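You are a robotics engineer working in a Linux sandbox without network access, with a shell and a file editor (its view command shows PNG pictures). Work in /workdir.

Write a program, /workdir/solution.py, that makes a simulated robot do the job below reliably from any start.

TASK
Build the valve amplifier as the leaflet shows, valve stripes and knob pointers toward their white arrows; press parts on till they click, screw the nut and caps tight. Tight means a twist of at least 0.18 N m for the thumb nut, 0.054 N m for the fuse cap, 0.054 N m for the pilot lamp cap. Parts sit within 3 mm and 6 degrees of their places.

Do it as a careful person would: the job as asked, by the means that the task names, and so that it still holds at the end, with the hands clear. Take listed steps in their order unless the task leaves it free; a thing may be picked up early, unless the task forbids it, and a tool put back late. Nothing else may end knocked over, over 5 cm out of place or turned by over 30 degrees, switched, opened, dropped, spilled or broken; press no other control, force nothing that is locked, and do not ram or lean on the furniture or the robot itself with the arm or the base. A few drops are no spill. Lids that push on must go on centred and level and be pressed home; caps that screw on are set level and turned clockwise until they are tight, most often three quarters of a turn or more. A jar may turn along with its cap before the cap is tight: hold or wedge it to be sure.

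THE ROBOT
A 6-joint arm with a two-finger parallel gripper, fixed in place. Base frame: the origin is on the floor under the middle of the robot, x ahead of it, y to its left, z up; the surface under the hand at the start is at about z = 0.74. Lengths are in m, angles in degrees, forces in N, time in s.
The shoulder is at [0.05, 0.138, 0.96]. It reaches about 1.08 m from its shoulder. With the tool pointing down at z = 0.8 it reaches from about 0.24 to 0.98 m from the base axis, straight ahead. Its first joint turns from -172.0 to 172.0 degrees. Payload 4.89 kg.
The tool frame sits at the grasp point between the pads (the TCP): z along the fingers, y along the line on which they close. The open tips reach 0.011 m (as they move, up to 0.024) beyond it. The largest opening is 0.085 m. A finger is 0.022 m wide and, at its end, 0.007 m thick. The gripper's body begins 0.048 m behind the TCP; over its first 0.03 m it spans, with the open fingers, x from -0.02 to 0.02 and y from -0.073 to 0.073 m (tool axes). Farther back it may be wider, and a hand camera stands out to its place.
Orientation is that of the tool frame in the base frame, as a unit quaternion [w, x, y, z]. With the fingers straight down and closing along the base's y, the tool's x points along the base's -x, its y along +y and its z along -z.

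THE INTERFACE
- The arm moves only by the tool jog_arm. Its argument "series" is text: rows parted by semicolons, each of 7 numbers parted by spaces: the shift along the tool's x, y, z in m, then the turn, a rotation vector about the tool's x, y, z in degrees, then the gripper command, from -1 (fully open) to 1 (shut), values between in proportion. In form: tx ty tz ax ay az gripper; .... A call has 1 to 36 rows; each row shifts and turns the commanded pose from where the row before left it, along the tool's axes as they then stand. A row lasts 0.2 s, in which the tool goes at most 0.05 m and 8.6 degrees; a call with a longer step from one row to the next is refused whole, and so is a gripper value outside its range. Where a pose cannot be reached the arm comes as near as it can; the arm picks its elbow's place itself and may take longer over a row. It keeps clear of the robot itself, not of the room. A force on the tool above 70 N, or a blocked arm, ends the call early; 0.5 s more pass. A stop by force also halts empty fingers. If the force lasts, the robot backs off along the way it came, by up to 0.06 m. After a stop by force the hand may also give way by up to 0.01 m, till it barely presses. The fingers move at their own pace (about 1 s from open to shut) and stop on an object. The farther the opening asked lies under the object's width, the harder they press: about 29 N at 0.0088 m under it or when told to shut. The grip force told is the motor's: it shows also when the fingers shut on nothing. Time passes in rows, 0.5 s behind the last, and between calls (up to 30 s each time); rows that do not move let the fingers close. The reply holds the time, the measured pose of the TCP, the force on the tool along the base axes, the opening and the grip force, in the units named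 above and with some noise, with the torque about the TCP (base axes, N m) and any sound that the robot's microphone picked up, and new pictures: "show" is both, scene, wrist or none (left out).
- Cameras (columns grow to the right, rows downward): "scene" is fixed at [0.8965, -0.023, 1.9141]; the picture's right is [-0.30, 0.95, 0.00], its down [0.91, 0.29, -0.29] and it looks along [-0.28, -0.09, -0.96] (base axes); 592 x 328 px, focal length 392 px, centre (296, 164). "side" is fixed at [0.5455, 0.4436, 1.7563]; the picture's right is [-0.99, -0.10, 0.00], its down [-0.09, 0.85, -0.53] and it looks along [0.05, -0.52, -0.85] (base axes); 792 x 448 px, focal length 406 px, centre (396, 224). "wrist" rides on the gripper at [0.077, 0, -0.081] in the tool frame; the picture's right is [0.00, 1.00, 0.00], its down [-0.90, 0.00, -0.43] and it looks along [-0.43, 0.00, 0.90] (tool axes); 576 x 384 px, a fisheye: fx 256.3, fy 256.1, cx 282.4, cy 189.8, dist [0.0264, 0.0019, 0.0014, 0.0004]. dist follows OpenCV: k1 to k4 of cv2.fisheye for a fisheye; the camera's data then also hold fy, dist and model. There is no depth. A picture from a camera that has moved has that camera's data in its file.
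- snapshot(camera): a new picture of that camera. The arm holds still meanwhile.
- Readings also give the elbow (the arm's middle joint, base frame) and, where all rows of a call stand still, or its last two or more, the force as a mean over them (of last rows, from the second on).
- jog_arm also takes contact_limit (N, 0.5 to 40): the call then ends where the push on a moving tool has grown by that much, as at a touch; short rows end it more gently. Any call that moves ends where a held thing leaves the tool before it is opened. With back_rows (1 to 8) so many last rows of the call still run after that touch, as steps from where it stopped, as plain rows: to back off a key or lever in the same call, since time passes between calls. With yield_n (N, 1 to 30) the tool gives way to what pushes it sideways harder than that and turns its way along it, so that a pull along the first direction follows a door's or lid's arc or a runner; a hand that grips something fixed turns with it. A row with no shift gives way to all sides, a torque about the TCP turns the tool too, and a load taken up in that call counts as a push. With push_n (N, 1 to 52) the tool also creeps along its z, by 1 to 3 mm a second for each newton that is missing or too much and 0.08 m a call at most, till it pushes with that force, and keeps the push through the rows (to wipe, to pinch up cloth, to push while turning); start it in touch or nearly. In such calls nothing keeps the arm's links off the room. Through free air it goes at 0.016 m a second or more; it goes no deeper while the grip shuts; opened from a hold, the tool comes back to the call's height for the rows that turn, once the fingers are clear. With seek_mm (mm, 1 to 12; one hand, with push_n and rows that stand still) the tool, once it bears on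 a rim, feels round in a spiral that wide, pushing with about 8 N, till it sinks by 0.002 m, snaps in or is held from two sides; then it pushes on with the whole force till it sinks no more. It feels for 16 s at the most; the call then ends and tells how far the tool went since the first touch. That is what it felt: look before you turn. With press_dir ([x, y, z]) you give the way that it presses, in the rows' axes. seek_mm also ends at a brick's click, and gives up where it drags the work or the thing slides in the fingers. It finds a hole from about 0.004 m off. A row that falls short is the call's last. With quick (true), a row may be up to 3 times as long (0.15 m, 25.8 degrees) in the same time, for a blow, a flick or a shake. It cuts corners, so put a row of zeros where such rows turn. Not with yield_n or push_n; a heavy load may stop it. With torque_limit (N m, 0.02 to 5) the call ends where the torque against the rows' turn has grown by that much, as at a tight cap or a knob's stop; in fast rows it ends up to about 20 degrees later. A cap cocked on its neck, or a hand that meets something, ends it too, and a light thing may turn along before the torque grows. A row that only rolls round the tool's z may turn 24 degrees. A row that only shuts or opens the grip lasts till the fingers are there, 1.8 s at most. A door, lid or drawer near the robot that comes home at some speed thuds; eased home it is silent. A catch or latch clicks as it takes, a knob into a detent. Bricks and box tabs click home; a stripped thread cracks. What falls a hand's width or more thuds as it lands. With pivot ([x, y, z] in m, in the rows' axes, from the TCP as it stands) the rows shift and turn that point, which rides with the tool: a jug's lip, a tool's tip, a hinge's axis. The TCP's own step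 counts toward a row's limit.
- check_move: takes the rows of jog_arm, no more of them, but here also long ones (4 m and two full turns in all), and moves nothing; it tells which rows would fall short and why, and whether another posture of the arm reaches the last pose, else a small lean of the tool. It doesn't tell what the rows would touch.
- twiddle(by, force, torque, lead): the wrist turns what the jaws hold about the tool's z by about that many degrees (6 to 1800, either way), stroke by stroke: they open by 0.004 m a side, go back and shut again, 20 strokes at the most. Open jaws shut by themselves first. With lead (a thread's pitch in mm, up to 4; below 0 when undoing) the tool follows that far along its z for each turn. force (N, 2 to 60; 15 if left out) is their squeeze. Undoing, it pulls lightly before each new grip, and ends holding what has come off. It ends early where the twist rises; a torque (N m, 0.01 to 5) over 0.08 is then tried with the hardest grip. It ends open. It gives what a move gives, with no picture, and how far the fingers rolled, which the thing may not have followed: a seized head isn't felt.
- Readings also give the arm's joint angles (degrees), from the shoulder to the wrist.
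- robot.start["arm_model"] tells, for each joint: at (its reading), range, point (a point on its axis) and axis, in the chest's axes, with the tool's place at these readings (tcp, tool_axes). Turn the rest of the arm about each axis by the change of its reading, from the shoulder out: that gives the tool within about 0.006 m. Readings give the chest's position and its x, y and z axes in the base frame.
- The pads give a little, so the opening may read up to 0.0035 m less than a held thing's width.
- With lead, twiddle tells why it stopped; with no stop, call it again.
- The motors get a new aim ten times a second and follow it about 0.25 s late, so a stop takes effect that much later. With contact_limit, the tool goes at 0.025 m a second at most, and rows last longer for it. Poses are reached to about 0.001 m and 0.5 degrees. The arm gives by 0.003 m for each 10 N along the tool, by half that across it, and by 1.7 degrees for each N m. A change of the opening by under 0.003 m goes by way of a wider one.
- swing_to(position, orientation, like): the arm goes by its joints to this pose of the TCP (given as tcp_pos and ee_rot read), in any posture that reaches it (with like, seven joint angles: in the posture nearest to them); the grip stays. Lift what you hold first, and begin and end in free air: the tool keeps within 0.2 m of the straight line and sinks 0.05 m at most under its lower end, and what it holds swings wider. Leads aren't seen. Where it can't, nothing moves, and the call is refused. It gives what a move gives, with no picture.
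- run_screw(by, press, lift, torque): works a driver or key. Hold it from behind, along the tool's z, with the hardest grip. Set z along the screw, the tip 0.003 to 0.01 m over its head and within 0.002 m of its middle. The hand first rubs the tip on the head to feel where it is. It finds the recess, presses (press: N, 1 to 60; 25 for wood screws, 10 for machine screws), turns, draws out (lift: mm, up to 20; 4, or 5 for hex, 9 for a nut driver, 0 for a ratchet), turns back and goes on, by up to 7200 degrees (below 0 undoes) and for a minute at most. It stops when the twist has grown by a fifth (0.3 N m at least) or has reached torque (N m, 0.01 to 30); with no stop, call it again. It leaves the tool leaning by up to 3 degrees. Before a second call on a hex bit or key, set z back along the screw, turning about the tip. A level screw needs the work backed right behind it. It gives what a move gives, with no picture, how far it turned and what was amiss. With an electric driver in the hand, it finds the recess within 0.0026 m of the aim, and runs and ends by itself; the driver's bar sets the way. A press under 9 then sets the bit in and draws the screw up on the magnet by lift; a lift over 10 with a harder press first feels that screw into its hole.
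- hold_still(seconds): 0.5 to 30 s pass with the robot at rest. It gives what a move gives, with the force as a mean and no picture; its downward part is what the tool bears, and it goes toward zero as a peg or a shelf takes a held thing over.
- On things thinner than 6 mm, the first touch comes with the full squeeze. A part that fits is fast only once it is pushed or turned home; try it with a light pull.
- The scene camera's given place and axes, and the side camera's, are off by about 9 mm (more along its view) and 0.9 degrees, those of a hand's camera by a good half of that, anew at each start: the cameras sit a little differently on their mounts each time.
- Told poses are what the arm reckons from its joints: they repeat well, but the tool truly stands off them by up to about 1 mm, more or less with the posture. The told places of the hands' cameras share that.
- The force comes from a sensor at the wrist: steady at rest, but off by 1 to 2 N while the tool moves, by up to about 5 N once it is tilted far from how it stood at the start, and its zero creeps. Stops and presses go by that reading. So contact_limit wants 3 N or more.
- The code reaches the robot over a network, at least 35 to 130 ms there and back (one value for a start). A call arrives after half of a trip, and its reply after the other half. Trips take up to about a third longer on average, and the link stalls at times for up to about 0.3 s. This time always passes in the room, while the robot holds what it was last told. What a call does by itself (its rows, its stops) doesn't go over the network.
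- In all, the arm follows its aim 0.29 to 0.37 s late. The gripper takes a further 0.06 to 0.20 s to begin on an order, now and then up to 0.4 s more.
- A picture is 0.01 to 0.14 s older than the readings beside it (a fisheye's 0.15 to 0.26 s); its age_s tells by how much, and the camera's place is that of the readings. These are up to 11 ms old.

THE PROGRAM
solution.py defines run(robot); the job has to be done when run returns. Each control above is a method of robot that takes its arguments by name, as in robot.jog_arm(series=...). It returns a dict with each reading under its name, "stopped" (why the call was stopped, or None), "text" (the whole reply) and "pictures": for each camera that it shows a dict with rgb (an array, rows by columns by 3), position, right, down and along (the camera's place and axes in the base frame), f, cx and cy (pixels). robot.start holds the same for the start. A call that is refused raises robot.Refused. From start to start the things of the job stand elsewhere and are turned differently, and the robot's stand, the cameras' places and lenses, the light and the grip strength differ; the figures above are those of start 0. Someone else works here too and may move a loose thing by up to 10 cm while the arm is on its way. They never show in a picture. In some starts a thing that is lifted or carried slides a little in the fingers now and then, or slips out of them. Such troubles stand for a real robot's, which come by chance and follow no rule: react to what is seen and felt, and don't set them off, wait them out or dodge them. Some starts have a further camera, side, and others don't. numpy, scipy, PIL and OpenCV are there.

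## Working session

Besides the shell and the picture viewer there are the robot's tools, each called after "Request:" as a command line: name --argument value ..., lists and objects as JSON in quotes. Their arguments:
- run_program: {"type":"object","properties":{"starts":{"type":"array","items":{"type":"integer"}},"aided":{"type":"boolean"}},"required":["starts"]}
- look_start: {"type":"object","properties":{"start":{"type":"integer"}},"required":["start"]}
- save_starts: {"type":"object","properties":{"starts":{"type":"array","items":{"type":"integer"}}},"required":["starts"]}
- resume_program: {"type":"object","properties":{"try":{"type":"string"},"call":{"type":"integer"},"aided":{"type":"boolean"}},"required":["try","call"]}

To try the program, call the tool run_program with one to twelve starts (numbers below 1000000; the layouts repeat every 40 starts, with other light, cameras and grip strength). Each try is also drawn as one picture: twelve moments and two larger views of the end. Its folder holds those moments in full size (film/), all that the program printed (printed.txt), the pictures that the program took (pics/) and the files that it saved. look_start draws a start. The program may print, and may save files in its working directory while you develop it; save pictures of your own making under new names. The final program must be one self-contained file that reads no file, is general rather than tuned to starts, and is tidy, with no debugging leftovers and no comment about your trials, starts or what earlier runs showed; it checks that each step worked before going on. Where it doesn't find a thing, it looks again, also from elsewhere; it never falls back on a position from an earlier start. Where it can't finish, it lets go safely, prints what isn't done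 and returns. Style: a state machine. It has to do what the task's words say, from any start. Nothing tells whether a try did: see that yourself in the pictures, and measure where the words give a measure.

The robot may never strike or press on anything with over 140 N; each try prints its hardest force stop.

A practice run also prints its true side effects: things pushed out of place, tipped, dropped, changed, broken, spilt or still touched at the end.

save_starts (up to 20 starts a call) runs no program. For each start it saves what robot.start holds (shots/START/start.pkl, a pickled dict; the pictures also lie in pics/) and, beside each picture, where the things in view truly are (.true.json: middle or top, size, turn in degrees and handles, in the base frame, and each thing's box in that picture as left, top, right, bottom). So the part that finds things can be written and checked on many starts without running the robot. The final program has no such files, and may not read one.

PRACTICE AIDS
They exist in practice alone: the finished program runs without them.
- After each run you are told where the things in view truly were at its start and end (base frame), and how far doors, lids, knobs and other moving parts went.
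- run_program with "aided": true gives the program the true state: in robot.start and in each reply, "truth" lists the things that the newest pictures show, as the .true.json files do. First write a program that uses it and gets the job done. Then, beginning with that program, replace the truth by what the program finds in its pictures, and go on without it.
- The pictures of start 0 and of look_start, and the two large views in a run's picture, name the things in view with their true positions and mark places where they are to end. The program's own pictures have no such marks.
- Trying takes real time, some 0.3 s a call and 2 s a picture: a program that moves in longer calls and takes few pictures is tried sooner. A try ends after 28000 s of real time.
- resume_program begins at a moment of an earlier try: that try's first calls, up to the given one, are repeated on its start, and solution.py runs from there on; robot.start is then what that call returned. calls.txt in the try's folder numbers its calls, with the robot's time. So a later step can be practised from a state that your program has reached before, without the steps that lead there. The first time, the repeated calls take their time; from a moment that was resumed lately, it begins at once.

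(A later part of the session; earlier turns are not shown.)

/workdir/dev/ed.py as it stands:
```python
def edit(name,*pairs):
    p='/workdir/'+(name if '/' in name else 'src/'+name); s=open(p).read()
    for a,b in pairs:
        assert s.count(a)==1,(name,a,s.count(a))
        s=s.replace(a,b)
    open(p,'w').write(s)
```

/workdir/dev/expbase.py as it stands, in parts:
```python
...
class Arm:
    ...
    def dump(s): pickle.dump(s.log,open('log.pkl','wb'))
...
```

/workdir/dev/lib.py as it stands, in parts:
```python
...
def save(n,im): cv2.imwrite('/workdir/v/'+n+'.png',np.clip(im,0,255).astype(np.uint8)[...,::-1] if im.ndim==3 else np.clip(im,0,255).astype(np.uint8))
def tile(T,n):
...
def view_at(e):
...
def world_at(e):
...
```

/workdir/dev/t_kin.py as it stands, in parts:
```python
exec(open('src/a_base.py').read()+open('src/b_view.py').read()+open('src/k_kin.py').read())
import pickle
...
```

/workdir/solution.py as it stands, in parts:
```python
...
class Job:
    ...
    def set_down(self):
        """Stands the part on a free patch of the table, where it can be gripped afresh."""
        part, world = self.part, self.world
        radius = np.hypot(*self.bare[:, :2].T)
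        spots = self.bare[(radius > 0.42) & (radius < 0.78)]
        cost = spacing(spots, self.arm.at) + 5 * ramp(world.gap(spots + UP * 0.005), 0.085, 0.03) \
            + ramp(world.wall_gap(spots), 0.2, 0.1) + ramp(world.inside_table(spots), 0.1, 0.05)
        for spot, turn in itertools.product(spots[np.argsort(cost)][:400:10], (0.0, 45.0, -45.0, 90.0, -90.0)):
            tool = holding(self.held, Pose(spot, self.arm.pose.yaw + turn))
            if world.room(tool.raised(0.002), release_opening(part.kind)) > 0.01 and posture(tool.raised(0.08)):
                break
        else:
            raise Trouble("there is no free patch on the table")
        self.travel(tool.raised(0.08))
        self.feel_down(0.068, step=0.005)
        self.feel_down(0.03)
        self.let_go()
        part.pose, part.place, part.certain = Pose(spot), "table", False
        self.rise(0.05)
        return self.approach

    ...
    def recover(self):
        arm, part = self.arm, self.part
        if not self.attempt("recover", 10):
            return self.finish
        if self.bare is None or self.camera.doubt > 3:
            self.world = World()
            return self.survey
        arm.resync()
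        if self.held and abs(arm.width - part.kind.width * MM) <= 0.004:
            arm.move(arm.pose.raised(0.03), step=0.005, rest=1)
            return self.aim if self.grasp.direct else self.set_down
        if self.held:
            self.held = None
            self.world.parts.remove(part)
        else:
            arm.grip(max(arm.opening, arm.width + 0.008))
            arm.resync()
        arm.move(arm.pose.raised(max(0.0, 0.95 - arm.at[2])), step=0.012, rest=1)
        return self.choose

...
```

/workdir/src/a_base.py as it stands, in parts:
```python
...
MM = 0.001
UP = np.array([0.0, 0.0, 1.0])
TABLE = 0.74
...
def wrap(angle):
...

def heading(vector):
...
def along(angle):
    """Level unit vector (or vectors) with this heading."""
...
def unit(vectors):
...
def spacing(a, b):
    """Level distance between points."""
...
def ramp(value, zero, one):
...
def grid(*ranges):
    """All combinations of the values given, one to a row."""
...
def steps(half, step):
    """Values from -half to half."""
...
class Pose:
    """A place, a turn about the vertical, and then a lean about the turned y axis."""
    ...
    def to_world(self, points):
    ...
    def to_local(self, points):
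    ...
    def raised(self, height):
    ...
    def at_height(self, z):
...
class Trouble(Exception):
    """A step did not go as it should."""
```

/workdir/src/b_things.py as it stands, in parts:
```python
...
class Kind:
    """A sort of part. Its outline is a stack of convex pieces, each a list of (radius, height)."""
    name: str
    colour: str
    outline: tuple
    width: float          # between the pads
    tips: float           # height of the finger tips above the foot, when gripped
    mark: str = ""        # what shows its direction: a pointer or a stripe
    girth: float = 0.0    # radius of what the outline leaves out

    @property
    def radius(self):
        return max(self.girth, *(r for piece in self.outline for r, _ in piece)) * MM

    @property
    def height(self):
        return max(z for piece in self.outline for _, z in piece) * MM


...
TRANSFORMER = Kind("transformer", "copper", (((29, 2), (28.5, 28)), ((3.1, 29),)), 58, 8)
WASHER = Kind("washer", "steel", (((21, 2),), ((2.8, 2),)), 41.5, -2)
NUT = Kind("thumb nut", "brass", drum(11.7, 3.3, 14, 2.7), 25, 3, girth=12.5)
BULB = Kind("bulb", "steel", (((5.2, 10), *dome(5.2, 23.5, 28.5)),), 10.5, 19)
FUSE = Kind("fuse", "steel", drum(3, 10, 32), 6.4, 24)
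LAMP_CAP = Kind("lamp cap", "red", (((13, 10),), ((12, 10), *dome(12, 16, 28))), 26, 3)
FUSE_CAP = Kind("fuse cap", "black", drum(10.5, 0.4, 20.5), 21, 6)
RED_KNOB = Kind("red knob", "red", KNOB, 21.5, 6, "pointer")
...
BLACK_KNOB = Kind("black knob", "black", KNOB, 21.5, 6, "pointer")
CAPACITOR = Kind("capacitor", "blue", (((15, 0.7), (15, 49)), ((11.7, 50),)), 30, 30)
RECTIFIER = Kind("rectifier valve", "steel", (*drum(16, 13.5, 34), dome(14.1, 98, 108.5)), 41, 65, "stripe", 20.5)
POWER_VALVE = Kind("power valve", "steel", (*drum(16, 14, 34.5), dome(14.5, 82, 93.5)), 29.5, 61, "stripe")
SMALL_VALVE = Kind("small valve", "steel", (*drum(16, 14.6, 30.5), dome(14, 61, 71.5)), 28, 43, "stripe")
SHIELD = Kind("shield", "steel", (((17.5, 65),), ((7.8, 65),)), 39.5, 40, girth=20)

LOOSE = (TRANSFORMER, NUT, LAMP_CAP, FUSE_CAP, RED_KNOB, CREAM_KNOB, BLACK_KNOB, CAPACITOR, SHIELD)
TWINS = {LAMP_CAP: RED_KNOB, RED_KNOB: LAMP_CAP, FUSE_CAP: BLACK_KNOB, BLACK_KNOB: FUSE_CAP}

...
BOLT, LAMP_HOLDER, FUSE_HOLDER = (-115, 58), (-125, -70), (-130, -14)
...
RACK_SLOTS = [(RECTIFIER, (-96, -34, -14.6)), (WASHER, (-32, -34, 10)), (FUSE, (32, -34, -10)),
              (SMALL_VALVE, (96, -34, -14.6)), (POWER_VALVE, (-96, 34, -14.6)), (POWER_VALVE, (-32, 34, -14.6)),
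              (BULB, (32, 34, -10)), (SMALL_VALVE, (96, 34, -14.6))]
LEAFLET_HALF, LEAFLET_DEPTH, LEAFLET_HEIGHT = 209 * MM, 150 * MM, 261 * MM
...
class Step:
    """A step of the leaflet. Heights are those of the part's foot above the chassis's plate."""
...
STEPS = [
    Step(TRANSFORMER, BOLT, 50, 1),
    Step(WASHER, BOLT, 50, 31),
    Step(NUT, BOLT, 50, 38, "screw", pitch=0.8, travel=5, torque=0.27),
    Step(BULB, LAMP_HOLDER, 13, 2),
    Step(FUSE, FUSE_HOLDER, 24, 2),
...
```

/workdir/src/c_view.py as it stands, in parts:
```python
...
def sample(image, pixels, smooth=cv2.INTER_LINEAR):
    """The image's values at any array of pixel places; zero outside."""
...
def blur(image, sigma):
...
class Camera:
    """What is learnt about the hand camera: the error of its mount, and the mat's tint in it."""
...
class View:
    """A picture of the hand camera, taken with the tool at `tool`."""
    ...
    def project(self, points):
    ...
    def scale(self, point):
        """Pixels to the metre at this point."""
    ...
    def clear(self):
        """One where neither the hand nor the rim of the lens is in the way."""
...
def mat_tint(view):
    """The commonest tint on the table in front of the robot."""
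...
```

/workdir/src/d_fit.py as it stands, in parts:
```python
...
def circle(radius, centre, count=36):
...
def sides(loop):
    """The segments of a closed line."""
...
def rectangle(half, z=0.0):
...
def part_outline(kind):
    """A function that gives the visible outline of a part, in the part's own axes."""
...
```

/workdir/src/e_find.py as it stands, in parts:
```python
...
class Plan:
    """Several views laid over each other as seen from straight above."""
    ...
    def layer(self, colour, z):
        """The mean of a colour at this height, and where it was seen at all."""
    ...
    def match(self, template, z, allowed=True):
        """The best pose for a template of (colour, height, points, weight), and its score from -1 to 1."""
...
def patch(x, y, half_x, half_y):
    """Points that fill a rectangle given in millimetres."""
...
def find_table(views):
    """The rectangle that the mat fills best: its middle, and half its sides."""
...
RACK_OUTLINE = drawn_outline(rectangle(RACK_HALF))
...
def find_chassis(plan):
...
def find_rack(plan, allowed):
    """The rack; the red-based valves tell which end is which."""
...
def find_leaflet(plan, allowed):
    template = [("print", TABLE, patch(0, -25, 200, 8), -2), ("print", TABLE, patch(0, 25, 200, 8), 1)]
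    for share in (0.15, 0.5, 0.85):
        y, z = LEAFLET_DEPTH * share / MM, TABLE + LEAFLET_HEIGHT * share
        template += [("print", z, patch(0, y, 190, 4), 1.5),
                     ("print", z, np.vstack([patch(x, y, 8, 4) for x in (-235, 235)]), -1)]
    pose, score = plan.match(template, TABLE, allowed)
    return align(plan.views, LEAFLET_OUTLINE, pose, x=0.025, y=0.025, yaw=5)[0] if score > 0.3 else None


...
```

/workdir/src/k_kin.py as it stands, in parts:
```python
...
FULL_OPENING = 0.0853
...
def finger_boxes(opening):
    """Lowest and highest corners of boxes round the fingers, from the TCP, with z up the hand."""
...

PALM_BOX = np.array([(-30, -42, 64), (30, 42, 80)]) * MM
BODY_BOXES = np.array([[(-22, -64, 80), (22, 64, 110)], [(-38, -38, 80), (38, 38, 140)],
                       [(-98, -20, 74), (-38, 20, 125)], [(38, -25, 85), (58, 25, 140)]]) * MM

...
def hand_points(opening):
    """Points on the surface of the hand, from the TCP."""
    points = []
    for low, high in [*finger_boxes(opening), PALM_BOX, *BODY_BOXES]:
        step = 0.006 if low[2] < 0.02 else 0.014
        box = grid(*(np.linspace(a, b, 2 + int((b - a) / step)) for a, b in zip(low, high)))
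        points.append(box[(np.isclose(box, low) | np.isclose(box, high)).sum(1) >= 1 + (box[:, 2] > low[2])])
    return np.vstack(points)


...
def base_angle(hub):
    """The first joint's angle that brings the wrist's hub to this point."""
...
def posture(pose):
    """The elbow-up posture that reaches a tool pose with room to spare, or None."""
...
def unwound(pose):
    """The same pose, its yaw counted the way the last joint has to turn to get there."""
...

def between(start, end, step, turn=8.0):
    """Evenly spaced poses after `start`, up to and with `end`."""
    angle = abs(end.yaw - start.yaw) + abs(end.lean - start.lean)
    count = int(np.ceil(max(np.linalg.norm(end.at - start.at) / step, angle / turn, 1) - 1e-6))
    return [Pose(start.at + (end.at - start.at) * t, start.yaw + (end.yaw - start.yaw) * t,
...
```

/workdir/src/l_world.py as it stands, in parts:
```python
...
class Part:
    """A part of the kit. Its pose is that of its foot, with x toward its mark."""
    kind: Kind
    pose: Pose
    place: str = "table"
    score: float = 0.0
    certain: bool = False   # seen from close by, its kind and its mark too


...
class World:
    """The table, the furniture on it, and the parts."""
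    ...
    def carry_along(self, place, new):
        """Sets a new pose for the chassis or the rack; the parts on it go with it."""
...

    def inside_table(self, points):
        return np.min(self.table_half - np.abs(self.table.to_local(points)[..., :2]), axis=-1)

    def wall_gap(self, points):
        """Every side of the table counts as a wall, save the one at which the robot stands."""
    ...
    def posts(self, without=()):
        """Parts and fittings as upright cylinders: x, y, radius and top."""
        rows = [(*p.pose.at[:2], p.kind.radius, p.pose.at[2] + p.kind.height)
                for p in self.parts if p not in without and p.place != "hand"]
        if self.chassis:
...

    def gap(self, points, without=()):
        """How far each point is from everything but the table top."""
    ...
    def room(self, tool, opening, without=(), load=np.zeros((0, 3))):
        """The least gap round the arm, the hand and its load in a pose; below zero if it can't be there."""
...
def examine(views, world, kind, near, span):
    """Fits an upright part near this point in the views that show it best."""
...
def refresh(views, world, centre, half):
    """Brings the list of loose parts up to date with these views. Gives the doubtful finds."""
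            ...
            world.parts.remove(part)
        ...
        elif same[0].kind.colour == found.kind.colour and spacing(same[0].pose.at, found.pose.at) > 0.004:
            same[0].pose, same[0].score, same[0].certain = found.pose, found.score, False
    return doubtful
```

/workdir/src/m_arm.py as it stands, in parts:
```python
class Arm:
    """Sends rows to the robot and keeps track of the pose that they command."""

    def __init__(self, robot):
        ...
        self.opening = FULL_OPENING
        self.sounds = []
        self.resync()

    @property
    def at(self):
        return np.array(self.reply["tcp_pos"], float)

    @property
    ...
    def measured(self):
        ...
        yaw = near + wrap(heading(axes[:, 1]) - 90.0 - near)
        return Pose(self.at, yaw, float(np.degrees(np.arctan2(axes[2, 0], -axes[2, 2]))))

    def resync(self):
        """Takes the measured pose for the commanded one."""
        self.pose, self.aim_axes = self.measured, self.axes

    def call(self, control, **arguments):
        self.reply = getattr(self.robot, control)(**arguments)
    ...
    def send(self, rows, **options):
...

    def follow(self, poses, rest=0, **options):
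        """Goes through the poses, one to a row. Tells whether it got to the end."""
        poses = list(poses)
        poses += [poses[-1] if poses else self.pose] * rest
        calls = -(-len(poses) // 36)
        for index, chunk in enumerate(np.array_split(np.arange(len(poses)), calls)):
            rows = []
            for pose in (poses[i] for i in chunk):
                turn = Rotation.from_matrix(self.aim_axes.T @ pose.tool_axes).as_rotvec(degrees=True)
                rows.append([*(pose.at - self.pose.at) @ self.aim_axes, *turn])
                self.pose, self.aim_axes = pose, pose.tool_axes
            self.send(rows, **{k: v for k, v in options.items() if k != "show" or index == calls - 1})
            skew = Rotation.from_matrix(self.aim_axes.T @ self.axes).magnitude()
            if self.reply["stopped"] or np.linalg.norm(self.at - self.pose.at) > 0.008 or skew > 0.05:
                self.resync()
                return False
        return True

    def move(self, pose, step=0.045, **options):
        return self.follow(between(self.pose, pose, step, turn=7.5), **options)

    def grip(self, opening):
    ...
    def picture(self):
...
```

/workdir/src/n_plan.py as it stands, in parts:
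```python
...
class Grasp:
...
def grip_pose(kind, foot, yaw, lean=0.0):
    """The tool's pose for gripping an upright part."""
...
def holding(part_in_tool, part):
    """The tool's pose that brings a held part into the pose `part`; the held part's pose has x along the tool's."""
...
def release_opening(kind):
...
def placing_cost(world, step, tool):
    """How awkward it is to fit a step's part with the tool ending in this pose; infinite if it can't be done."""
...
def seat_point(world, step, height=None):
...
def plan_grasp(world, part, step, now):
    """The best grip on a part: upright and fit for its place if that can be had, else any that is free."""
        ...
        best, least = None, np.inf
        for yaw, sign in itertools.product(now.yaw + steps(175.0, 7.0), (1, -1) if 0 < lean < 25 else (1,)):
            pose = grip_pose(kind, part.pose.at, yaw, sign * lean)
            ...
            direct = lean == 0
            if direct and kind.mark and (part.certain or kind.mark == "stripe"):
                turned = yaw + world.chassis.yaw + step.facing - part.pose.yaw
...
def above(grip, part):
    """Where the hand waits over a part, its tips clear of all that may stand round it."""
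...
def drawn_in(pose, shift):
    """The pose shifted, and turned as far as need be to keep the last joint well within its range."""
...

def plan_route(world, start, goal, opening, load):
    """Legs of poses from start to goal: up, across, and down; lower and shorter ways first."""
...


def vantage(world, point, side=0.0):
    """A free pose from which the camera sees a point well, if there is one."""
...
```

```bash
cd /workdir; python3 - <<'E'
exec(open('dev/ed.py').read())
edit('b_things.py',
('''    girth: float = 0.0    # radius of what the outline leaves out

    @property
    def radius(self):
        return max(self.girth, *(r for piece in self.outline for r, _ in piece)) * MM

    @property
    def height(self):
        return max(z for piece in self.outline for _, z in piece) * MM
''','''    bulge: tuple = ()     # (radius, top) of what the outline leaves out

    @cached_property
    def hull(self):
        """Radii and tops, in metres, of upright cylinders that together hold the part."""
        return np.array([np.vstack(self.outline).max(0), *self.bulge]) * MM

    @property
    def radius(self):
        return self.hull[:, 0].max()

    @property
    def height(self):
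        return self.hull[:, 1].max()
'''),
('41.5, -2)','41.5, -4.5)'),
('25, 3, girth=12.5)','25, 3, bulge=((12.5, 14),))'),
('"stripe", 20.5)','"stripe", ((20.5, 90),))'),
('39.5, 40, girth=20)','39.5, 40, bulge=((20, 65),))'),
('Step(BULB, LAMP_HOLDER, 13, 2),','Step(BULB, LAMP_HOLDER, 13, 2, "click"),'),
('TWINS = {LAMP_CAP: RED_KNOB, RED_KNOB: LAMP_CAP, FUSE_CAP: BLACK_KNOB, BLACK_KNOB: FUSE_CAP}',
 'TWINS = {"red": (LAMP_CAP, RED_KNOB), "black": (FUSE_CAP, BLACK_KNOB)}   # a cap and a knob that look alike\nPOINTER_CONTRAST = 0.22'),
)
edit('k_kin.py',
('''PALM_BOX = np.array([(-30, -42, 64), (30, 42, 80)]) * MM
BODY_BOXES = np.array([[(-22, -64, 80)''','''PALM_BOX = np.array([(-30, -42, 64), (30, 42, 80)]) * MM   # what the palm hides from the camera
BODY_BOXES = np.array([[(-20, -42, 48), (20, 42, 80)], [(-22, -64, 80)'''),
('(22, 64, 110)], [(-38, -38, 80), (38, 38, 140)],\n                       [(-98','(22, 64, 110)],\n                       [(-38, -38, 78), (38, 38, 140)], [(-98'),
('[*finger_boxes(opening), PALM_BOX, *BODY_BOXES]','[*finger_boxes(opening), *BODY_BOXES]'),
)
edit('e_find.py',
('''    pose, score = plan.match(template, TABLE, allowed)
    return align(plan.views, LEAFLET''','''    for x, share in ((-150, 0.73), (152, 0.16)):
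        template.append(("teal", TABLE + LEAFLET_HEIGHT * share, patch(x, LEAFLET_DEPTH * share / MM, 32, 4), 1))
    pose, score = plan.match(template, TABLE, allowed)
    return align(plan.views, LEAFLET'''))
edit('l_world.py',
('''    certain: bool = False   # seen from close by, its kind and its mark too
''','''    pointer: float = None   # the contrast of its mark, once it has been seen from close by
    slot: tuple = None      # its place in the rack
'''),
('''        rows = [(*p.pose.at[:2], p.kind.radius, p.pose.at[2] + p.kind.height)
                for p in self.parts if p not in without and p.place != "hand"]''',
'''        rows = [(*part.pose.at[:2], radius, part.pose.at[2] + top) for part in self.parts
                if part not in without and part.place != "hand" for radius, top in part.kind.hull]'''),
('same[0].pose, same[0].score, same[0].certain = found.pose, found.score, False','same[0].pose, same[0].score = found.pose, found.score'),
('''    def inside_table(self''','''    def sort_twins(self):
        """Of a cap and a knob that look alike, the cap is the one that shows the least of a pointer."""
        def pointer(part):
            return POINTER_CONTRAST + (0.01 if part.kind.mark else -0.01) if part.pointer is None else part.pointer

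        for cap, knob in TWINS.values():
            fitted = any(part.kind is cap and part.place == "chassis" for part in self.parts)
            twins = sorted((part for part in self.parts if part.kind in (cap, knob) and part.place == "table"), key=pointer)
            for rank, part in enumerate(twins):
                plain = len(twins) > 1 or part.pointer is None or part.pointer < POINTER_CONTRAST
                part.kind = cap if rank == 0 and plain and not fitted else knob

    def inside_table(self'''))
edit('m_arm.py',
('''    def follow(self, poses, rest=0, **options):
        """Goes through the poses, one to a row. Tells whether it got to the end."""
        poses = list(poses)
        poses += [poses[-1] if poses else self.pose] * rest
        calls = -(-len(poses) // 36)
        for index, chunk in enumerate(np.array_split(np.arange(len(poses)), calls)):
            rows = []
            for pose in (poses[i] for i in chunk):
                turn = Rotation.from_matrix(self.aim_axes.T @ pose.tool_axes).as_rotvec(degrees=True)
                rows.append([*(pose.at - self.pose.at) @ self.aim_axes, *turn])
                self.pose, self.aim_axes = pose, pose.tool_axes
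            self.send(rows, **{k: v for k, v in options.items() if k != "show" or index == calls - 1})
            skew = Rotation.from_matrix(self.aim_axes.T @ self.axes).magnitude()
            if self.reply["stopped"] or np.linalg.norm(self.at - self.pose.at) > 0.008 or skew > 0.05:
                self.resync()
                return False
        return True

    def move(self, pose, step=0.045, **options):
        return self.follow(between(self.pose, pose, step, turn=7.5), **options)
''','''    def follow(self, poses, **options):
        """Goes through the poses, one to a row, and rests at the last. Tells whether it got there."""
        poses = [*poses, poses[-1]]
        at, axes = self.pose.at, self.axes
        for chunk in np.array_split(np.arange(len(poses)), -(-len(poses) // 36)):
            rows = []
            for pose in (poses[index] for index in chunk):
                turn = Rotation.from_matrix(axes.T @ pose.tool_axes).as_rotvec(degrees=True)
                rows.append([*(pose.at - at) @ axes, *turn])
                at, axes = pose.at, pose.tool_axes
            self.send(rows, **options)
            skew = Rotation.from_matrix(axes.T @ self.axes).magnitude()
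            if self.reply["stopped"] or np.linalg.norm(self.pose.at - at) > 0.012 or skew > 0.06:
                return False
        return True

    def move(self, pose, step=0.045, **options):
        return self.follow(between(self.pose, pose, step), **options)

    def settle(self, pose, **options):
        """Goes to a pose close by, and works off what the arm falls short of it."""
        for _ in range(3):
            if not self.move(pose, step=0.005, **options):
                return False
            if spacing(self.pose.at, pose.at) < 0.4 * MM and abs(self.pose.yaw - pose.yaw) < 0.5:
                break
        return True
'''),
('''    """Sends rows to the robot and keeps track of the pose that they command."""''','''    """Turns poses into rows for the robot. Every move starts from the pose last measured."""'''),
('''        self.sounds = []
        self.resync()

    @property
    def at(self):
        return np.array(self.reply["tcp_pos"], float)
''','''        self.sounds = []
'''),
('''    @property
    def force(self):
        return np.array(self.reply.get("mean force", self.reply["force"]), float)

    @property
    def measured(self):''','''    @property
    def pose(self):'''),
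('Pose(self.at, yaw, float','Pose(np.array(self.reply["tcp_pos"], float), yaw, float'),
('''    def resync(self):
        """Takes the measured pose for the commanded one."""
        self.pose, self.aim_axes = self.measured, self.axes

''',''),
)
edit('k_kin.py',('def between(start, end, step, turn=8.0):','def between(start, end, step, turn=7.0):'))
s=open('src/n_plan.py').read()
a=s.index('def plan_route('); b=s.index('def vantage(')
s=s[:a]+'''def lifted(pose, height):
    """The pose raised toward a height, as far as the arm reaches."""
    while pose.at[2] < height - 1e-6 and posture(higher := pose.at_height(min(height, pose.at[2] + 0.01))):
        pose = higher
    return pose


def plan_route(world, start, goal, opening, load):
    """The corners of a free way from start to goal: up, across, and down; lower and shorter ways first."""
    home = along(np.clip((heading(start.at) + heading(goal.at)) / 2, -45, 15)) * 0.56
    low = max(start.at[2], goal.at[2])
    heights = [low, *(z for z in np.arange(0.88, 1.17, 0.04) if z > low + 0.015)]
    ways = sorted(itertools.product((0.0, 0.25, 0.6, 1.0), heights), key=lambda way: way[1] + 0.2 * way[0])
    for margin, (inward, height) in itertools.product((0.025, 0.008), ways):
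        ends = [lifted(pose, height) for pose in (start, goal)]
        turns = [drawn_in(pose.at_height(height), (home - pose.at) * [inward, inward, 0]) if inward else pose for pose in ends]
        corners = [start, ends[0], *turns, ends[1], goal]
        tight = min(0.008, *(world.room(pose, opening, load=load) for pose in ends))
        if tight > 0 and all(world.room(pose, opening, load=load) >
                             np.clip(0.3 * min(spacing(pose.at, end.at) for end in ends), 0.7 * tight, margin)
                             for a, b in zip(corners[1:4], corners[2:5]) for pose in between(a, b, 0.015)):
            return corners
    return None


'''+s[b:]+'''

def search_points(world, hints, centre):
    """Where to look for a part: at the hints, then over the table from `centre` outward, but not past the rack."""
    table = world.table.to_world(grid(*(steps(half - 0.12, 0.2) for half in world.table_half), [0.0]))
    points = np.vstack([*hints, centre, table[np.argsort(spacing(table, centre))]])
    toward_rack = unit(world.rack.at - world.chassis.at)
    return points[((points - world.rack.at) @ toward_rack < 0.12) & (np.hypot(*points[:, :2].T) < 1.15)]
'''
s=s.replace('steps(175.0, 7.0)','steps(175.0, 5.0)').replace('(part.certain or kind.mark == "stripe")','(part.pointer is not None or part.slot)')
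open('src/n_plan.py','w').write(s)
E
cat > src/p_job.py <<'E'


# ---------------------------------------------------------------- the job

class Job:
    """The state machine. Each state is a method that gives the state to follow."""

    def __init__(self, robot):
        self.arm, self.camera, self.world = Arm(robot), Camera(), World()
        self.todo, self.faults = list(STEPS), []
        self.views, self.doubtful, self.bare = [], [], None
        self.part = self.grasp = None
        self.held = None    # the held part's pose from the tool
        self.spin = 0.0     # the heading of its mark from the tool
        self.turned = 0.0   # how far it has been screwed on
        self.tries = Counter()

    def run(self):
        state = self.survey
        while state:
            try:
                state = state()
            except Trouble as trouble:
                print(f"{state.__name__}: {trouble}")
                state = self.recover

    @property
    def step(self):
        return self.todo[0]

    def attempt(self, what, limit):
        """Counts a try at something in this step, and tells whether it is still allowed."""
        self.tries[what] += 1
        return self.tries[what] <= limit

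    # ------------------------------------------------------------ moving and looking

    def look(self):
        return View(self.arm.picture(), self.camera, self.arm.pose, self.arm.width)

    def route_to(self, goal):
        width, load = self.arm.opening, np.zeros((0, 3))
        if self.held:
            kind = self.part.kind
            width = kind.width * MM
            load = self.held.to_world(np.vstack([circle(kind.radius, UP * z, 10) for z in (0, kind.height / 2)]))
        return plan_route(self.world, self.arm.pose, unwound(goal), width, load)

    def travel(self, goal):
        corners = self.route_to(goal)
        if corners is None:
            raise Trouble("there is no free way")
        poses = []
        for start, end in zip(corners, corners[1:]):
            if np.linalg.norm(end.at - start.at) > 0.002 or abs(end.yaw - start.yaw) + abs(end.lean - start.lean) > 1:
                poses += between(start, end, 0.03 if self.held else 0.045) + [end]
        if not self.arm.follow(poses or corners[-1:]):
            raise Trouble(f"the arm did not get there ({self.arm.reply['stopped']})")

    def rise(self, height):
        if not self.arm.move(self.arm.pose.raised(height), step=0.012):
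            raise Trouble(f"the hand did not come up ({self.arm.reply['stopped']})")

    def feel_down(self, depth, step=0.002):
        """Lowers the tool until it meets something. Tells whether it went all the way."""
        return self.arm.move(self.arm.pose.raised(-depth), step=step, contact_limit=6)

    def let_go(self):
        self.arm.grip(release_opening(self.part.kind))
        self.held = None

    # ------------------------------------------------------------ getting to know the table

    def survey(self):
        """Looks over the table from high up; each pose is checked against the walls seen so far."""
        self.arm.opening = FULL_OPENING
        self.arm.move(self.arm.pose.at_height(1.15))
        self.world, self.views = World(), []
        for azimuth, lean in ((-8, 0), (-40, 0), (-40, -30), (-8, -30), (24, -30), (24, 0)):
            pose = Pose(along(azimuth) * (0.6 if lean else 0.5) + UP * 1.15, azimuth, lean)
            if self.views and self.world.room(pose, FULL_OPENING) < 0.01:
                continue
            self.arm.move(unwound(pose))
            self.views.append(self.look())
            if len(self.views) <= 2:
                self.camera.mat = mat_tint(self.views[0])
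                self.world.table, self.world.table_half = find_table(self.views)
        self.read_furniture()
        return self.calibrate

    def read_furniture(self):
        world, plan = self.world, Plan(self.views)
        world.table, world.table_half = find_table(self.views)
        on_table = world.inside_table(plan.points) > 0.04
        world.chassis = world.chassis or find_chassis(plan)
        world.rack, world.leaflet = find_rack(plan, on_table), find_leaflet(plan, on_table)
        if not (world.chassis and world.rack and world.leaflet):
            raise Trouble("the chassis, the rack or the leaflet does not show")
        mat, seen = plan.layer("mat", TABLE)
        self.bare = plan.points[(blur(mat * seen, 5) > 0.93) & on_table][::5] + UP * TABLE

    def calibrate(self):
        """Learns how the camera sits on the hand, from views of the chassis on all sides."""
        chassis = self.world.chassis
        views = [view for view in self.views if spacing(view.at, chassis.at) < 0.35]
        base = base_angle(chassis.at)
        for height, turns in ((0.98, (135, 45, -45, -135)), (0.885, (-135, -45, 45, 135))):
            for yaw in base + np.array(turns):
                poses = (Pose(chassis.at + along(yaw) * shift, yaw).at_height(height) for shift in (0.03, 0.0, -0.04))
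                pose = next((pose for pose in poses if self.world.room(pose, FULL_OPENING) > 0.02), None)
                if pose and self.route_to(pose):
                    self.travel(pose)
                    views.append(self.look())
        self.world.chassis, miss = calibrate(views, self.camera, chassis)
        if miss > 0.4:
            raise Trouble("the views of the chassis do not agree")
        self.camera.doubt = 3
        return self.take_stock

    def take_stock(self):
        self.read_furniture()
        world = self.world
        world.parts = [Part(kind, world.in_rack(slot), "rack", 1.0, slot=slot) for kind, slot in RACK_SLOTS]
        self.doubtful = refresh(self.views, world, (0.62, -0.25), (0.55, 0.7))
        self.views = []
        return self.choose

    # ------------------------------------------------------------ fetching a part

    def choose(self):
        """Picks the part for the next step, the likeliest and nearest of its kind."""
        if not self.todo:
            return self.finish
        self.world.sort_twins()
        parts = [part for part in self.world.parts if part.kind is self.step.kind and part.place in ("table", "rack")]
        if not parts:
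            return self.search
        if self.part not in parts:
            self.part = max(parts, key=lambda part: (min(part.score, 0.5), -np.hypot(*part.pose.at[:2])))
        return self.approach

    def search(self):
        """Looks for a missing part: where something like it showed, where it last was, then all over the table."""
        if not self.attempt("search", 30):
            return self.finish
        kind, count = self.step.kind, self.tries["search"] - 1
        hints = [part.pose.at for part in self.doubtful if part.kind.colour == kind.colour and part.score > 0.24]
        last = self.part.pose if self.part and self.part.kind.colour == kind.colour else self.world.chassis
        points = search_points(self.world, hints[:4], last.at_height(TABLE).at)
        point = points[count % len(points)]
        pose = vantage(self.world, point, (0.0, 50.0, -50.0)[count // len(points) % 3])
        if pose:
            self.arm.opening = FULL_OPENING
            self.travel(pose)
            refresh([self.look()], self.world, point[:2], (0.25, 0.25))
        return self.choose

    def approach(self):
        """Goes over the part and looks at it and at what stands round it."""
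        if not self.attempt("approach", 14):
            return self.finish
        part, arm = self.part, self.arm
        grasp = plan_grasp(self.world, part, self.step, arm.pose)
        if grasp is None:
            self.world.parts.remove(part)
            raise Trouble(f"there is no room to grip the {part.kind.name}")
        arm.opening = max(grasp.opening, 0.04)
        self.travel(above(grasp.pose, part))
        if not (self.inspect_racked if part.place == "rack" else self.inspect_loose)(self.look()):
            return self.choose
        self.grasp = plan_grasp(self.world, part, self.step, arm.pose)
        if self.grasp is None or not close(above(self.grasp.pose, part), arm.pose, 0.012, 30):
            return self.approach
        return self.pick

    def inspect_loose(self, view):
        """Measures the chosen part from close by. Tells whether it is there and is the right one."""
        part, world = self.part, self.world
        refresh([view], world, part.pose.at[:2], (0.16, 0.16))
        if part not in world.parts:
            return False
        if part.kind.colour in TWINS and part.pointer not in (-np.inf, np.inf):
            knob = TWINS[part.kind.colour][1]
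            part.pointer = read_mark(view, knob, examine([view], world, knob, part.pose.at, 0.008).pose)[1]
            world.sort_twins()
        seen = examine([view], world, part.kind, part.pose.at, 0.008)
        if seen.score < 0.33:
            world.parts.remove(part)
            return False
        part.pose, part.score = seen.pose, seen.score
        if part.kind.mark:
            yaw, part.pointer = read_mark(view, part.kind, part.pose)
            part.pose = replace(part.pose, yaw=yaw)
        return part.kind is self.step.kind

    def inspect_racked(self, view):
        part, world = self.part, self.world
        rack, score = align([view], RACK_OUTLINE, world.rack, x=0.004, y=0.004, yaw=1.5)
        if score < 0.35:
            self.find_again("rack")
            return False
        world.carry_along("rack", rack)
        pose, score = align([view], part_outline(part.kind), Pose(part.pose.at), x=0.002, y=0.002, pull=0.05)
        if score < 0.3:
            world.parts.remove(part)
            return False
        part.pose = replace(pose, yaw=part.pose.yaw)
        if part.kind.mark:
            yaw, contrast = read_mark(view, part.kind, pose)
            if contrast > 0.2:
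                part.pose = replace(pose, yaw=yaw)
        return True

    def find_again(self, place):
        """Looks from higher up for the chassis or the rack, which is not where it was."""
        point = getattr(self.world, place).at
        for side in (0.0, 60.0, -60.0):
            pose = vantage(self.world, point, side)
            if pose is None:
                continue
            self.travel(pose.at_height(1.1))
            plan = Plan([self.look()], point[:2], (0.32, 0.32))
            found = find_chassis(plan) if place == "chassis" else find_rack(plan, self.world.inside_table(plan.points) > 0.04)
            if found:
                return self.world.carry_along(place, found)
        raise Trouble(f"the {place} does not show")

    def close_on(self, grasp):
        """Lowers the fingers round the part and shuts them."""
        part, arm = self.part, self.arm
        arm.opening = grasp.opening
        arm.settle(above(grasp.pose, part))
        self.feel_down(arm.pose.at[2] - grasp.pose.at[2], step=0.005)
        if arm.pose.at[2] > grasp.pose.at[2] + 0.003:
            raise Trouble("the fingers met something on the way down")
        arm.grip(max(part.kind.width * MM - 0.014, 0))
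        if not self.gripping():
            raise Trouble(f"the fingers did not close on the {part.kind.name}")
        tool = arm.pose
        self.held, self.spin = Pose(tool.to_local(part.pose.at) * [1, 0, 1], 0.0, -tool.lean), part.pose.yaw - tool.yaw
        part.place = "hand"

    def gripping(self):
        return abs(self.arm.width - self.part.kind.width * MM) < 0.0025

    def pick(self):
        self.close_on(self.grasp)
        self.rise(0.03)
        return self.aim if self.grasp.direct else self.set_down

    def resting_places(self):
        """Poses in which to leave the held part: its slot of the rack, or bare patches of the table."""
        world, yaw = self.world, self.arm.pose.yaw
        if self.part.slot:
            slot = world.in_rack(self.part.slot)
            return [replace(slot, yaw=slot.yaw - self.spin + turn) for turn in sorted(steps(180.0, 10.0), key=abs)]
        radius = np.hypot(*self.bare[:, :2].T)
        spots = self.bare[(radius > 0.42) & (radius < 0.78)]
        cost = spacing(spots, self.arm.pose.at) + 5 * ramp(world.gap(spots + UP * 0.005), 0.085, 0.03) \
            + ramp(world.wall_gap(spots), 0.2, 0.1) + ramp(world.inside_table(spots), 0.1, 0.05)
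        return [Pose(spot, yaw + turn) for spot in spots[np.argsort(cost)][:400:10] for turn in (0.0, 45.0, -45.0, 90.0, -90.0)]

    def set_down(self):
        """Leaves the part where it can be gripped afresh."""
        part = self.part
        for place in self.resting_places():
            tool = unwound(holding(self.held, place))
            if self.world.room(tool.raised(0.002), release_opening(part.kind)) > (0.002 if part.slot else 0.01) \
                    and self.route_to(tool.raised(0.08)):
                break
        else:
            raise Trouble("there is no free place for it")
        self.travel(tool.raised(0.08))
        self.arm.settle(tool.raised(0.04), contact_limit=6)
        self.feel_down(0.06, step=0.003)
        self.let_go()
        part.pose, part.place = replace(place, yaw=place.yaw + self.spin), "rack" if part.slot else "table"
        self.rise(0.05)
        return self.choose

    # ------------------------------------------------------------ fitting it

    @property
    def foot_height(self):
        """Of the held part, in millimetres above the plate."""
        return (self.arm.pose.to_world(self.held.at)[2] - self.world.chassis.at[2]) / MM

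    def tool_for(self, height, yaw):
        """The tool's pose that has the held part over its place. A mark decides the yaw."""
        step = self.step
        if step.kind.mark:
            yaw += wrap(self.world.chassis.yaw + step.facing - self.spin - yaw)
        return holding(self.held, Pose(seat_point(self.world, step, height), yaw))

    def measure_held(self, view, far):
        """Finds how the part sits in the fingers now; `far` if it may have slid a long way."""
        kind, tool = self.part.kind, view.tool
        if not self.gripping():
            raise Trouble(f"the {kind.name} is not in the fingers as it was")
        if kind in (BULB, FUSE):
            return
        outline = part_outline(kind)
        expected = Pose(tool.to_world(self.held.at), tool.yaw, tool.lean + self.held.lean)
        pose, score = align([view], outline, expected, x=0.002, y=0.001, pull=0.03)
        if far:
            slid, better = align([view], outline, replace(expected, at=pose.at), x=0.012, z=0.012, lean=10, pull=0.03)
            if better > score + 0.1:
                pose, score = slid, better
        yaw, contrast = read_mark(view, kind, pose) if kind.mark else (tool.yaw, 1.0)
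        if score < 0.28 or contrast < POINTER_CONTRAST:
            raise Trouble(f"the {kind.name} does not show well in the fingers")
        self.held, self.spin = Pose(tool.to_local(pose.at), 0.0, pose.lean - tool.lean), yaw - tool.yaw

    def aim(self):
        """Holds the part just over its place, and measures both in one picture."""
        if not self.attempt("aim", 12):
            return self.finish
        step, world, arm = self.step, self.world, self.arm
        yaws = [arm.pose.yaw] if step.kind.mark else arm.pose.yaw + steps(180.0, 15.0)
        costs = [placing_cost(world, step, tool) + abs(unwound(tool).yaw - arm.pose.yaw) / 150
                 for tool in (self.tool_for(step.seat, yaw) for yaw in yaws)]
        if min(costs) == np.inf:
            return self.set_down
        self.travel(self.tool_for(max(step.entry + 14, 26), yaws[np.argmin(costs)]))
        view = self.look()
        self.measure_held(view, far=True)
        chassis = relocate(view, world.chassis, seat_point(world, step))
        if chassis is None:
            self.find_again("chassis")
            return self.aim
        world.carry_along("chassis", chassis)
        goal = self.tool_for(self.foot_height, arm.pose.yaw)
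        return self.insert if close(goal, arm.pose, 0.005, 8) else self.aim

    def insert(self):
        """Lowers the part on to its seat, and feels round for the way in if it sticks."""
        step, arm = self.step, self.arm
        arm.sounds.clear()
        arm.settle(self.tool_for(step.entry + 5, arm.pose.yaw), contact_limit=6)
        if step.kind.mark:
            self.feel_down((self.foot_height - step.seat - 6) * MM)
            self.true_up()
        for seek in (0, 3, 5, None):
            self.feel_down((self.foot_height - step.seat + 4) * MM)
            if not self.gripping():
                raise Trouble(f"the {step.kind.name} is not in the fingers as it was")
            if self.foot_height < step.seat + 2.5 - 1.5 * min(step.kind.tips, 0):
                return {"click": self.press, "screw": self.screw}.get(step.fastening, self.release)
            if seek:
                arm.send([[0] * 6] * 3, push_n=8, seek_mm=seek)
        return self.withdraw

    def true_up(self):
        """Turns the part, started on its fitting, till its mark points at the arrow."""
        for _ in range(3):
            self.measure_held(self.look(), far=False)
            error = wrap(self.world.chassis.yaw + self.step.facing - self.spin - self.arm.pose.yaw)
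            if abs(error) > 0.7:
                self.arm.move(replace(self.arm.pose, yaw=self.arm.pose.yaw + error))
            if abs(error) < 2.5:
                return
        raise Trouble("its mark does not come to the arrow")

    def press(self):
        """Pushes the part home, a little harder each time, till it clicks."""
        start = self.arm.pose
        for depth in (0.004, 0.008):
            pushed = start.raised(-depth)
            self.arm.follow([*between(start, pushed, 0.0015), pushed, pushed, *between(pushed, start, 0.003)])
            if any("snap" in sound for sound in self.arm.sounds):
                return self.release
        return self.withdraw

    def screw(self):
        """Turns the part till it is tight. If that comes far too soon it is cocked, and is undone."""
        step, arm = self.step, self.arm
        thread = 360.0 * step.travel / step.pitch
        for _ in range(2 + int(thread / 720)):
            arm.call("twiddle", by=1080, force=15, torque=step.torque, lead=step.pitch)
            arm.opening = arm.width
            self.turned += abs(arm.reply.get("fingers rolled", 0.0))
            if "torque asked" in (arm.reply["stopped"] or ""):
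                if self.turned > 0.5 * thread:
                    return self.release
                break
        arm.call("twiddle", by=-min(self.turned + 180.0, 1800.0), force=15, lead=-step.pitch)
        arm.grip(max(step.kind.width * MM - 0.014, 0))
        self.turned = 0.0
        return self.withdraw

    def withdraw(self):
        """Lifts the part off for a new try. One that is on its seat and holds against a light pull is fast."""
        if not self.attempt("withdraw", 5):
            return self.finish
        step, height = self.step, self.foot_height
        if self.arm.move(self.arm.pose.raised((step.entry + 8 - height) * MM), step=0.002, contact_limit=8):
            return self.aim
        if not self.gripping():
            raise Trouble(f"the {step.kind.name} stayed behind")
        if step.fastening == "click" and self.foot_height < step.seat + 3:
            return self.release
        return self.screw if step.fastening == "screw" else self.withdraw

    def release(self):
        part, step = self.part, self.step
        self.let_go()
        part.pose = Pose(seat_point(self.world, step, step.seat - step.travel), self.world.chassis.yaw + step.facing)
        part.place = "chassis"
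        self.rise(max(part.kind.height - part.kind.tips * MM + 0.012, 0.035))
        return self.check

    def check(self):
        """Looks whether the part sits where it should; if it doesn't seem to, the fingers have to tell."""
        part, view = self.part, self.look()
        self.world.carry_along("chassis", relocate(view, self.world.chassis, part.pose.at) or self.world.chassis)
        pose, score = align([view], part_outline(part.kind), Pose(part.pose.at, view.tool.yaw), y=0.001, z=0.008, pull=0.03)
        if (score < 0.3 or pose.at[2] > part.pose.at[2] + 0.0025) and self.attempt("regrip", 2):
            return self.regrip
        if part.kind.mark and abs(error := wrap(read_mark(view, part.kind, pose)[0] - part.pose.yaw)) > 6:
            self.faults.append(f"the {part.kind.name} has clicked in {error:.0f} degrees off its arrow")
        self.todo.pop(0)
        self.tries.clear()
        self.turned = 0.0
        return self.choose

    def regrip(self):
        """Takes hold of the part in its place again, to fasten it or to fit it anew."""
        part = self.part
        self.grasp = Grasp(grip_pose(part.kind, part.pose.raised(-min(part.kind.tips * MM, 0)).at, self.arm.pose.yaw),
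                           release_opening(part.kind), True)
        self.close_on(self.grasp)
        return self.screw if self.step.fastening == "screw" else self.withdraw

    # ------------------------------------------------------------ trouble, and the end

    def recover(self):
        """Goes on with the part if the fingers still have it, and otherwise looks for it again."""
        arm, part = self.arm, self.part
        if not self.attempt("recover", 10):
            return self.finish
        if not self.world.parts:
            return self.survey
        if self.held and self.gripping():
            if spacing(arm.pose.at, seat_point(self.world, self.step)) < 0.015 and self.foot_height < self.step.entry + 5:
                return self.withdraw
            return self.aim if self.grasp.direct and self.tries["recover"] % 2 else self.set_down
        if part in self.world.parts and part.place in ("hand", "chassis"):
            part.pose = arm.pose
            self.world.parts.remove(part)
        self.held = None
        arm.grip(max(arm.opening, arm.width + 0.008))
        arm.move(lifted(arm.pose, 0.9), step=0.012)
        return self.choose

    def finish(self):
        """Leaves a part that is still in the fingers at rest, takes the hand clear, and tells what isn't done."""
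        if self.held and self.attempt("put away", 1):
            self.todo, undone = self.todo[:1], self.todo
            try:
                self.set_down()
            except Trouble:
                self.feel_down(self.arm.pose.at[2] - TABLE, step=0.004)
                self.let_go()
            self.todo = undone
        self.arm.move(lifted(self.arm.pose, 1.05), step=0.02)
        for fault in self.faults + [f"the {step.kind.name} is not fitted" for step in self.todo]:
            print(f"not done: {fault}")


def run(robot):
    Job(robot).run()
E
python3 - <<'E'
exec(open('/workdir/dev/ed.py').read())
edit('p_job.py',('''        if self.held and self.attempt("put away", 1):
            self.todo, undone = self.todo[:1], self.todo
            try:''','''        if self.held:
            try:'''),('''                self.let_go()
            self.todo = undone
''','''                self.let_go()
'''))
edit('l_world.py',('''    def sort_twins(self):''','''    def in_rack(self, slot):
        return Pose(self.rack.to_world(np.array(slot) * MM), self.rack.yaw - 90.0)

    def sort_twins(self):'''))
edit('k_kin.py',('''def between(''','''def close(a, b, distance, angle):
    return np.linalg.norm(a.at - b.at) < distance and abs(a.yaw - b.yaw) + abs(a.lean - b.lean) < angle


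def between('''))
E
cat > dev/trace.py <<'E'


# ======== development trace
import pickle as _pk, time as _tm, traceback as _tb, sys as _sys
_LOG=open('trace.txt','w'); _VIEWS=[]; _ST={'s':'','job':None}; _print=print
def _p(*a): _print(*a,file=_LOG,flush=True)
print=_p
def _f(v,s=1,n=1): return '['+' '.join(f'{x*s:.{n}f}' for x in v)+']'
_call=Arm.call
def call(self,control,**k):
    _call(self,control,**k); r=self.reply; j=_ST['job']; _ST['n']=_ST.get('n',0)+1
    if r['stopped'] or r.get('heard') or control!='jog_arm' or 'push_n' in k:
        ex=' '.join(f'{a.split()[-1]}={b}' for a,b in r.items() if a in('heard','fingers rolled') or 'since' in a or 'went' in a)
        why=(r['stopped'] or '').split('; the commanded')[0].replace('stopped in row','row').replace('the force on the tool changed by as much as was asked','touch')
        _p(f"      #{_ST['n']} {control[:3]}{' seek' if 'seek_mm' in k else ''} F{_f(r['force'])} w{r['gripper_width']*1e3:.1f} h{j.foot_height if j and j.held and j.world.chassis else 0:.1f}",why[:150],ex)
Arm.call=call
_settle=Arm.settle
def settle(self,pose,**k):
    n=_ST['n']; r=_settle(self,pose,**k); _p(f"      settle n{_ST['n']-n} e{_f(self.pose.at-pose.at,1e3)} {self.pose.yaw-pose.yaw:.1f} {self.pose.lean-pose.lean:.1f}"); return r
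Arm.settle=settle
_fd=Job.feel_down
def feel_down(self,depth,step=0.002):
    a=self.arm.pose; r=_fd(self,depth,step); _p(f'      down {depth*1e3:.1f} went{_f(self.arm.pose.at-a.at,1e3)}'); return r
Job.feel_down=feel_down
_look=Job.look
def look(self):
    v=_look(self); pic=dict(self.arm.reply['pictures']['wrist']); pic['rgb']=cv2.imencode('.png',pic['rgb'])[1]
    P=lambda p:p and (p.at,p.yaw,p.lean)
    _VIEWS.append(dict(state=_ST['s'],n=_ST['n'],step=20-len(self.todo),pic=pic,tool=P(v.tool),opening=v.opening,held=P(self.held),part=self.part and (self.part.kind.name,P(self.part.pose),self.part.place),mount=self.camera.mount.copy(),mat=self.camera.mat,chassis=P(self.world.chassis),rack=P(self.world.rack),leaflet=P(self.world.leaflet),table=(P(self.world.table),self.world.table_half),parts=[(p.kind.name,P(p.pose),p.place) for p in self.world.parts],truth=self.arm.reply.get('truth')))
    return v
Job.look=look
_align=align
def align(views,outline,pose,**k):
    q,s=_align(views,outline,pose,**k)
    who=_sys._getframe(1).f_code.co_name
    if who in('measure_held','check','inspect_racked'): _p(f'      {who} d{_f(pose.to_local(q.at),1e3)} yaw{q.yaw-pose.yaw:.1f} lean{q.lean-pose.lean:.1f} s{s:.2f}')
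    return q,s
_mark=read_mark
def read_mark(view,kind,pose):
    a,c=_mark(view,kind,pose); _p(f'      mark {wrap(a-view.tool.yaw):.1f} c{c:.2f}'); return a,c
_rel=relocate
def relocate(view,ch,near):
    q=_rel(view,ch,near); _p('      relocate',q and f'd{_f(q.to_world(ch.to_local(near))-near,1e3)} yaw{q.yaw-ch.yaw:.2f}'); return q
def _run(self):
    _ST['job']=self; state=self.survey; t0=_tm.time(); log=Counter()
    while state:
        _ST['s']=n=state.__name__; a=self.arm; p=a.pose
        if n in('search','withdraw','regrip','set_down'): log[f'{20-len(self.todo)}{n}']+=1
        if n!='choose': _p(f"{20-len(self.todo)} {self.todo[0].kind.name if self.todo else ''} {n} #{_ST.get('n',0)} t{a.reply['clock']:.0f} r{_tm.time()-t0:.0f} at{_f(p.at,1,3)} y{p.yaw:.0f} l{p.lean:.0f} w{a.width*1e3:.1f}"+(f" h{self.foot_height:.1f} held{_f(self.held.at,1e3)}" if self.held else '')+(f" part{_f(self.part.pose.at,1,3)} s{self.part.score:.2f}" if n in('approach','pick') else ''))
        try: state=state()
        except Trouble as e:
            log[f'{20-len(self.todo)}{n}:{e}'[:70]]+=1; _p('   TROUBLE',e); state=self.recover
        if n=='take_stock': _p('   stock',_f(self.camera.mount,1e3),' '.join(f'{p.kind.name}:{p.score:.2f}' for p in self.world.parts if p.place=='table'))
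    _print('left',len(self.todo),self.faults,'; '.join(f'{k}*{v}' if v>1 else k for k,v in log.items())[:500])
def run(robot):
    try: _run(Job(robot))
    finally: _pk.dump(_VIEWS,open('views.pkl','wb'))
E
./build.sh; grep -n "certain\|resync\|measured\|arm\.at\|girth" src/*.py | grep -v '"""'; cat > dev/t11.py <<'E'
exec(open('/workdir/dev/lib.py').read())
T=[]
for d in sorted(sum((glob.glob('/workdir/runs/'+a+'*/views.pkl') for a in sys.argv[1:]),[])):
    R=pickle.load(open(d,'rb')); W=world_at(R[-1]); best=None
    for e in R: e['mount']=R[-1]['mount']; e['mat']=R[-1]['mat']
    S=[view_at(e) for e in R if e['state']=='survey']; plan=Plan(S); L=find_leaflet(plan,W.inside_table(plan.points)>0.04)
    print(d[19:27],np.round(W.leaflet.to_local(L.at)*1e3),round(L.yaw-W.leaflet.yaw,1),'rel chassis',np.round(W.chassis.to_local(L.at)*1e3)[:2],round(wrap(L.yaw-W.chassis.yaw)))
    u,v=np.meshgrid(np.linspace(-1.1,1.1,200),np.linspace(1.1,-0.1,150))
    P=L.to_world(np.stack([u*LEAFLET_HALF,v*LEAFLET_DEPTH,v*LEAFLET_HEIGHT],-1))
    V=max(S,key=lambda V:sample(V.clear,V.project(P)).mean()*V.scale(P[75,100])); im=sample(V.rgb,V.project(P),cv2.INTER_CUBIC).copy()
    cv2.rectangle(im,(9,12),(190,137),(255,0,0),1); T.append(im)
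save('k',tile(T,6))
E
python3 dev/t11.py 017
```

```text
src/a_base.py:3:Every part is found in the pictures of the hand camera, gripped from above, measured
tart0/vi [-0.  0.  0.] 0.1 rel chassis [-34. 194.] -11
tart1/vi [ 0. -0.  0.] 0.0 rel chassis [-241.  -34.] 94
tart2/vi [-1. -0.  0.] -0.2 rel chassis [-32. 171.] -5
tart3/vi [0. 0. 0.] 0.1 rel chassis [-81. 176.] -12
tart4/vi [-20. -39.   0.] -12.7 rel chassis [ 27. 159.] 1
tart5/vi [1. 0. 0.] 0.0 rel chassis [-155.  161.] -3
```

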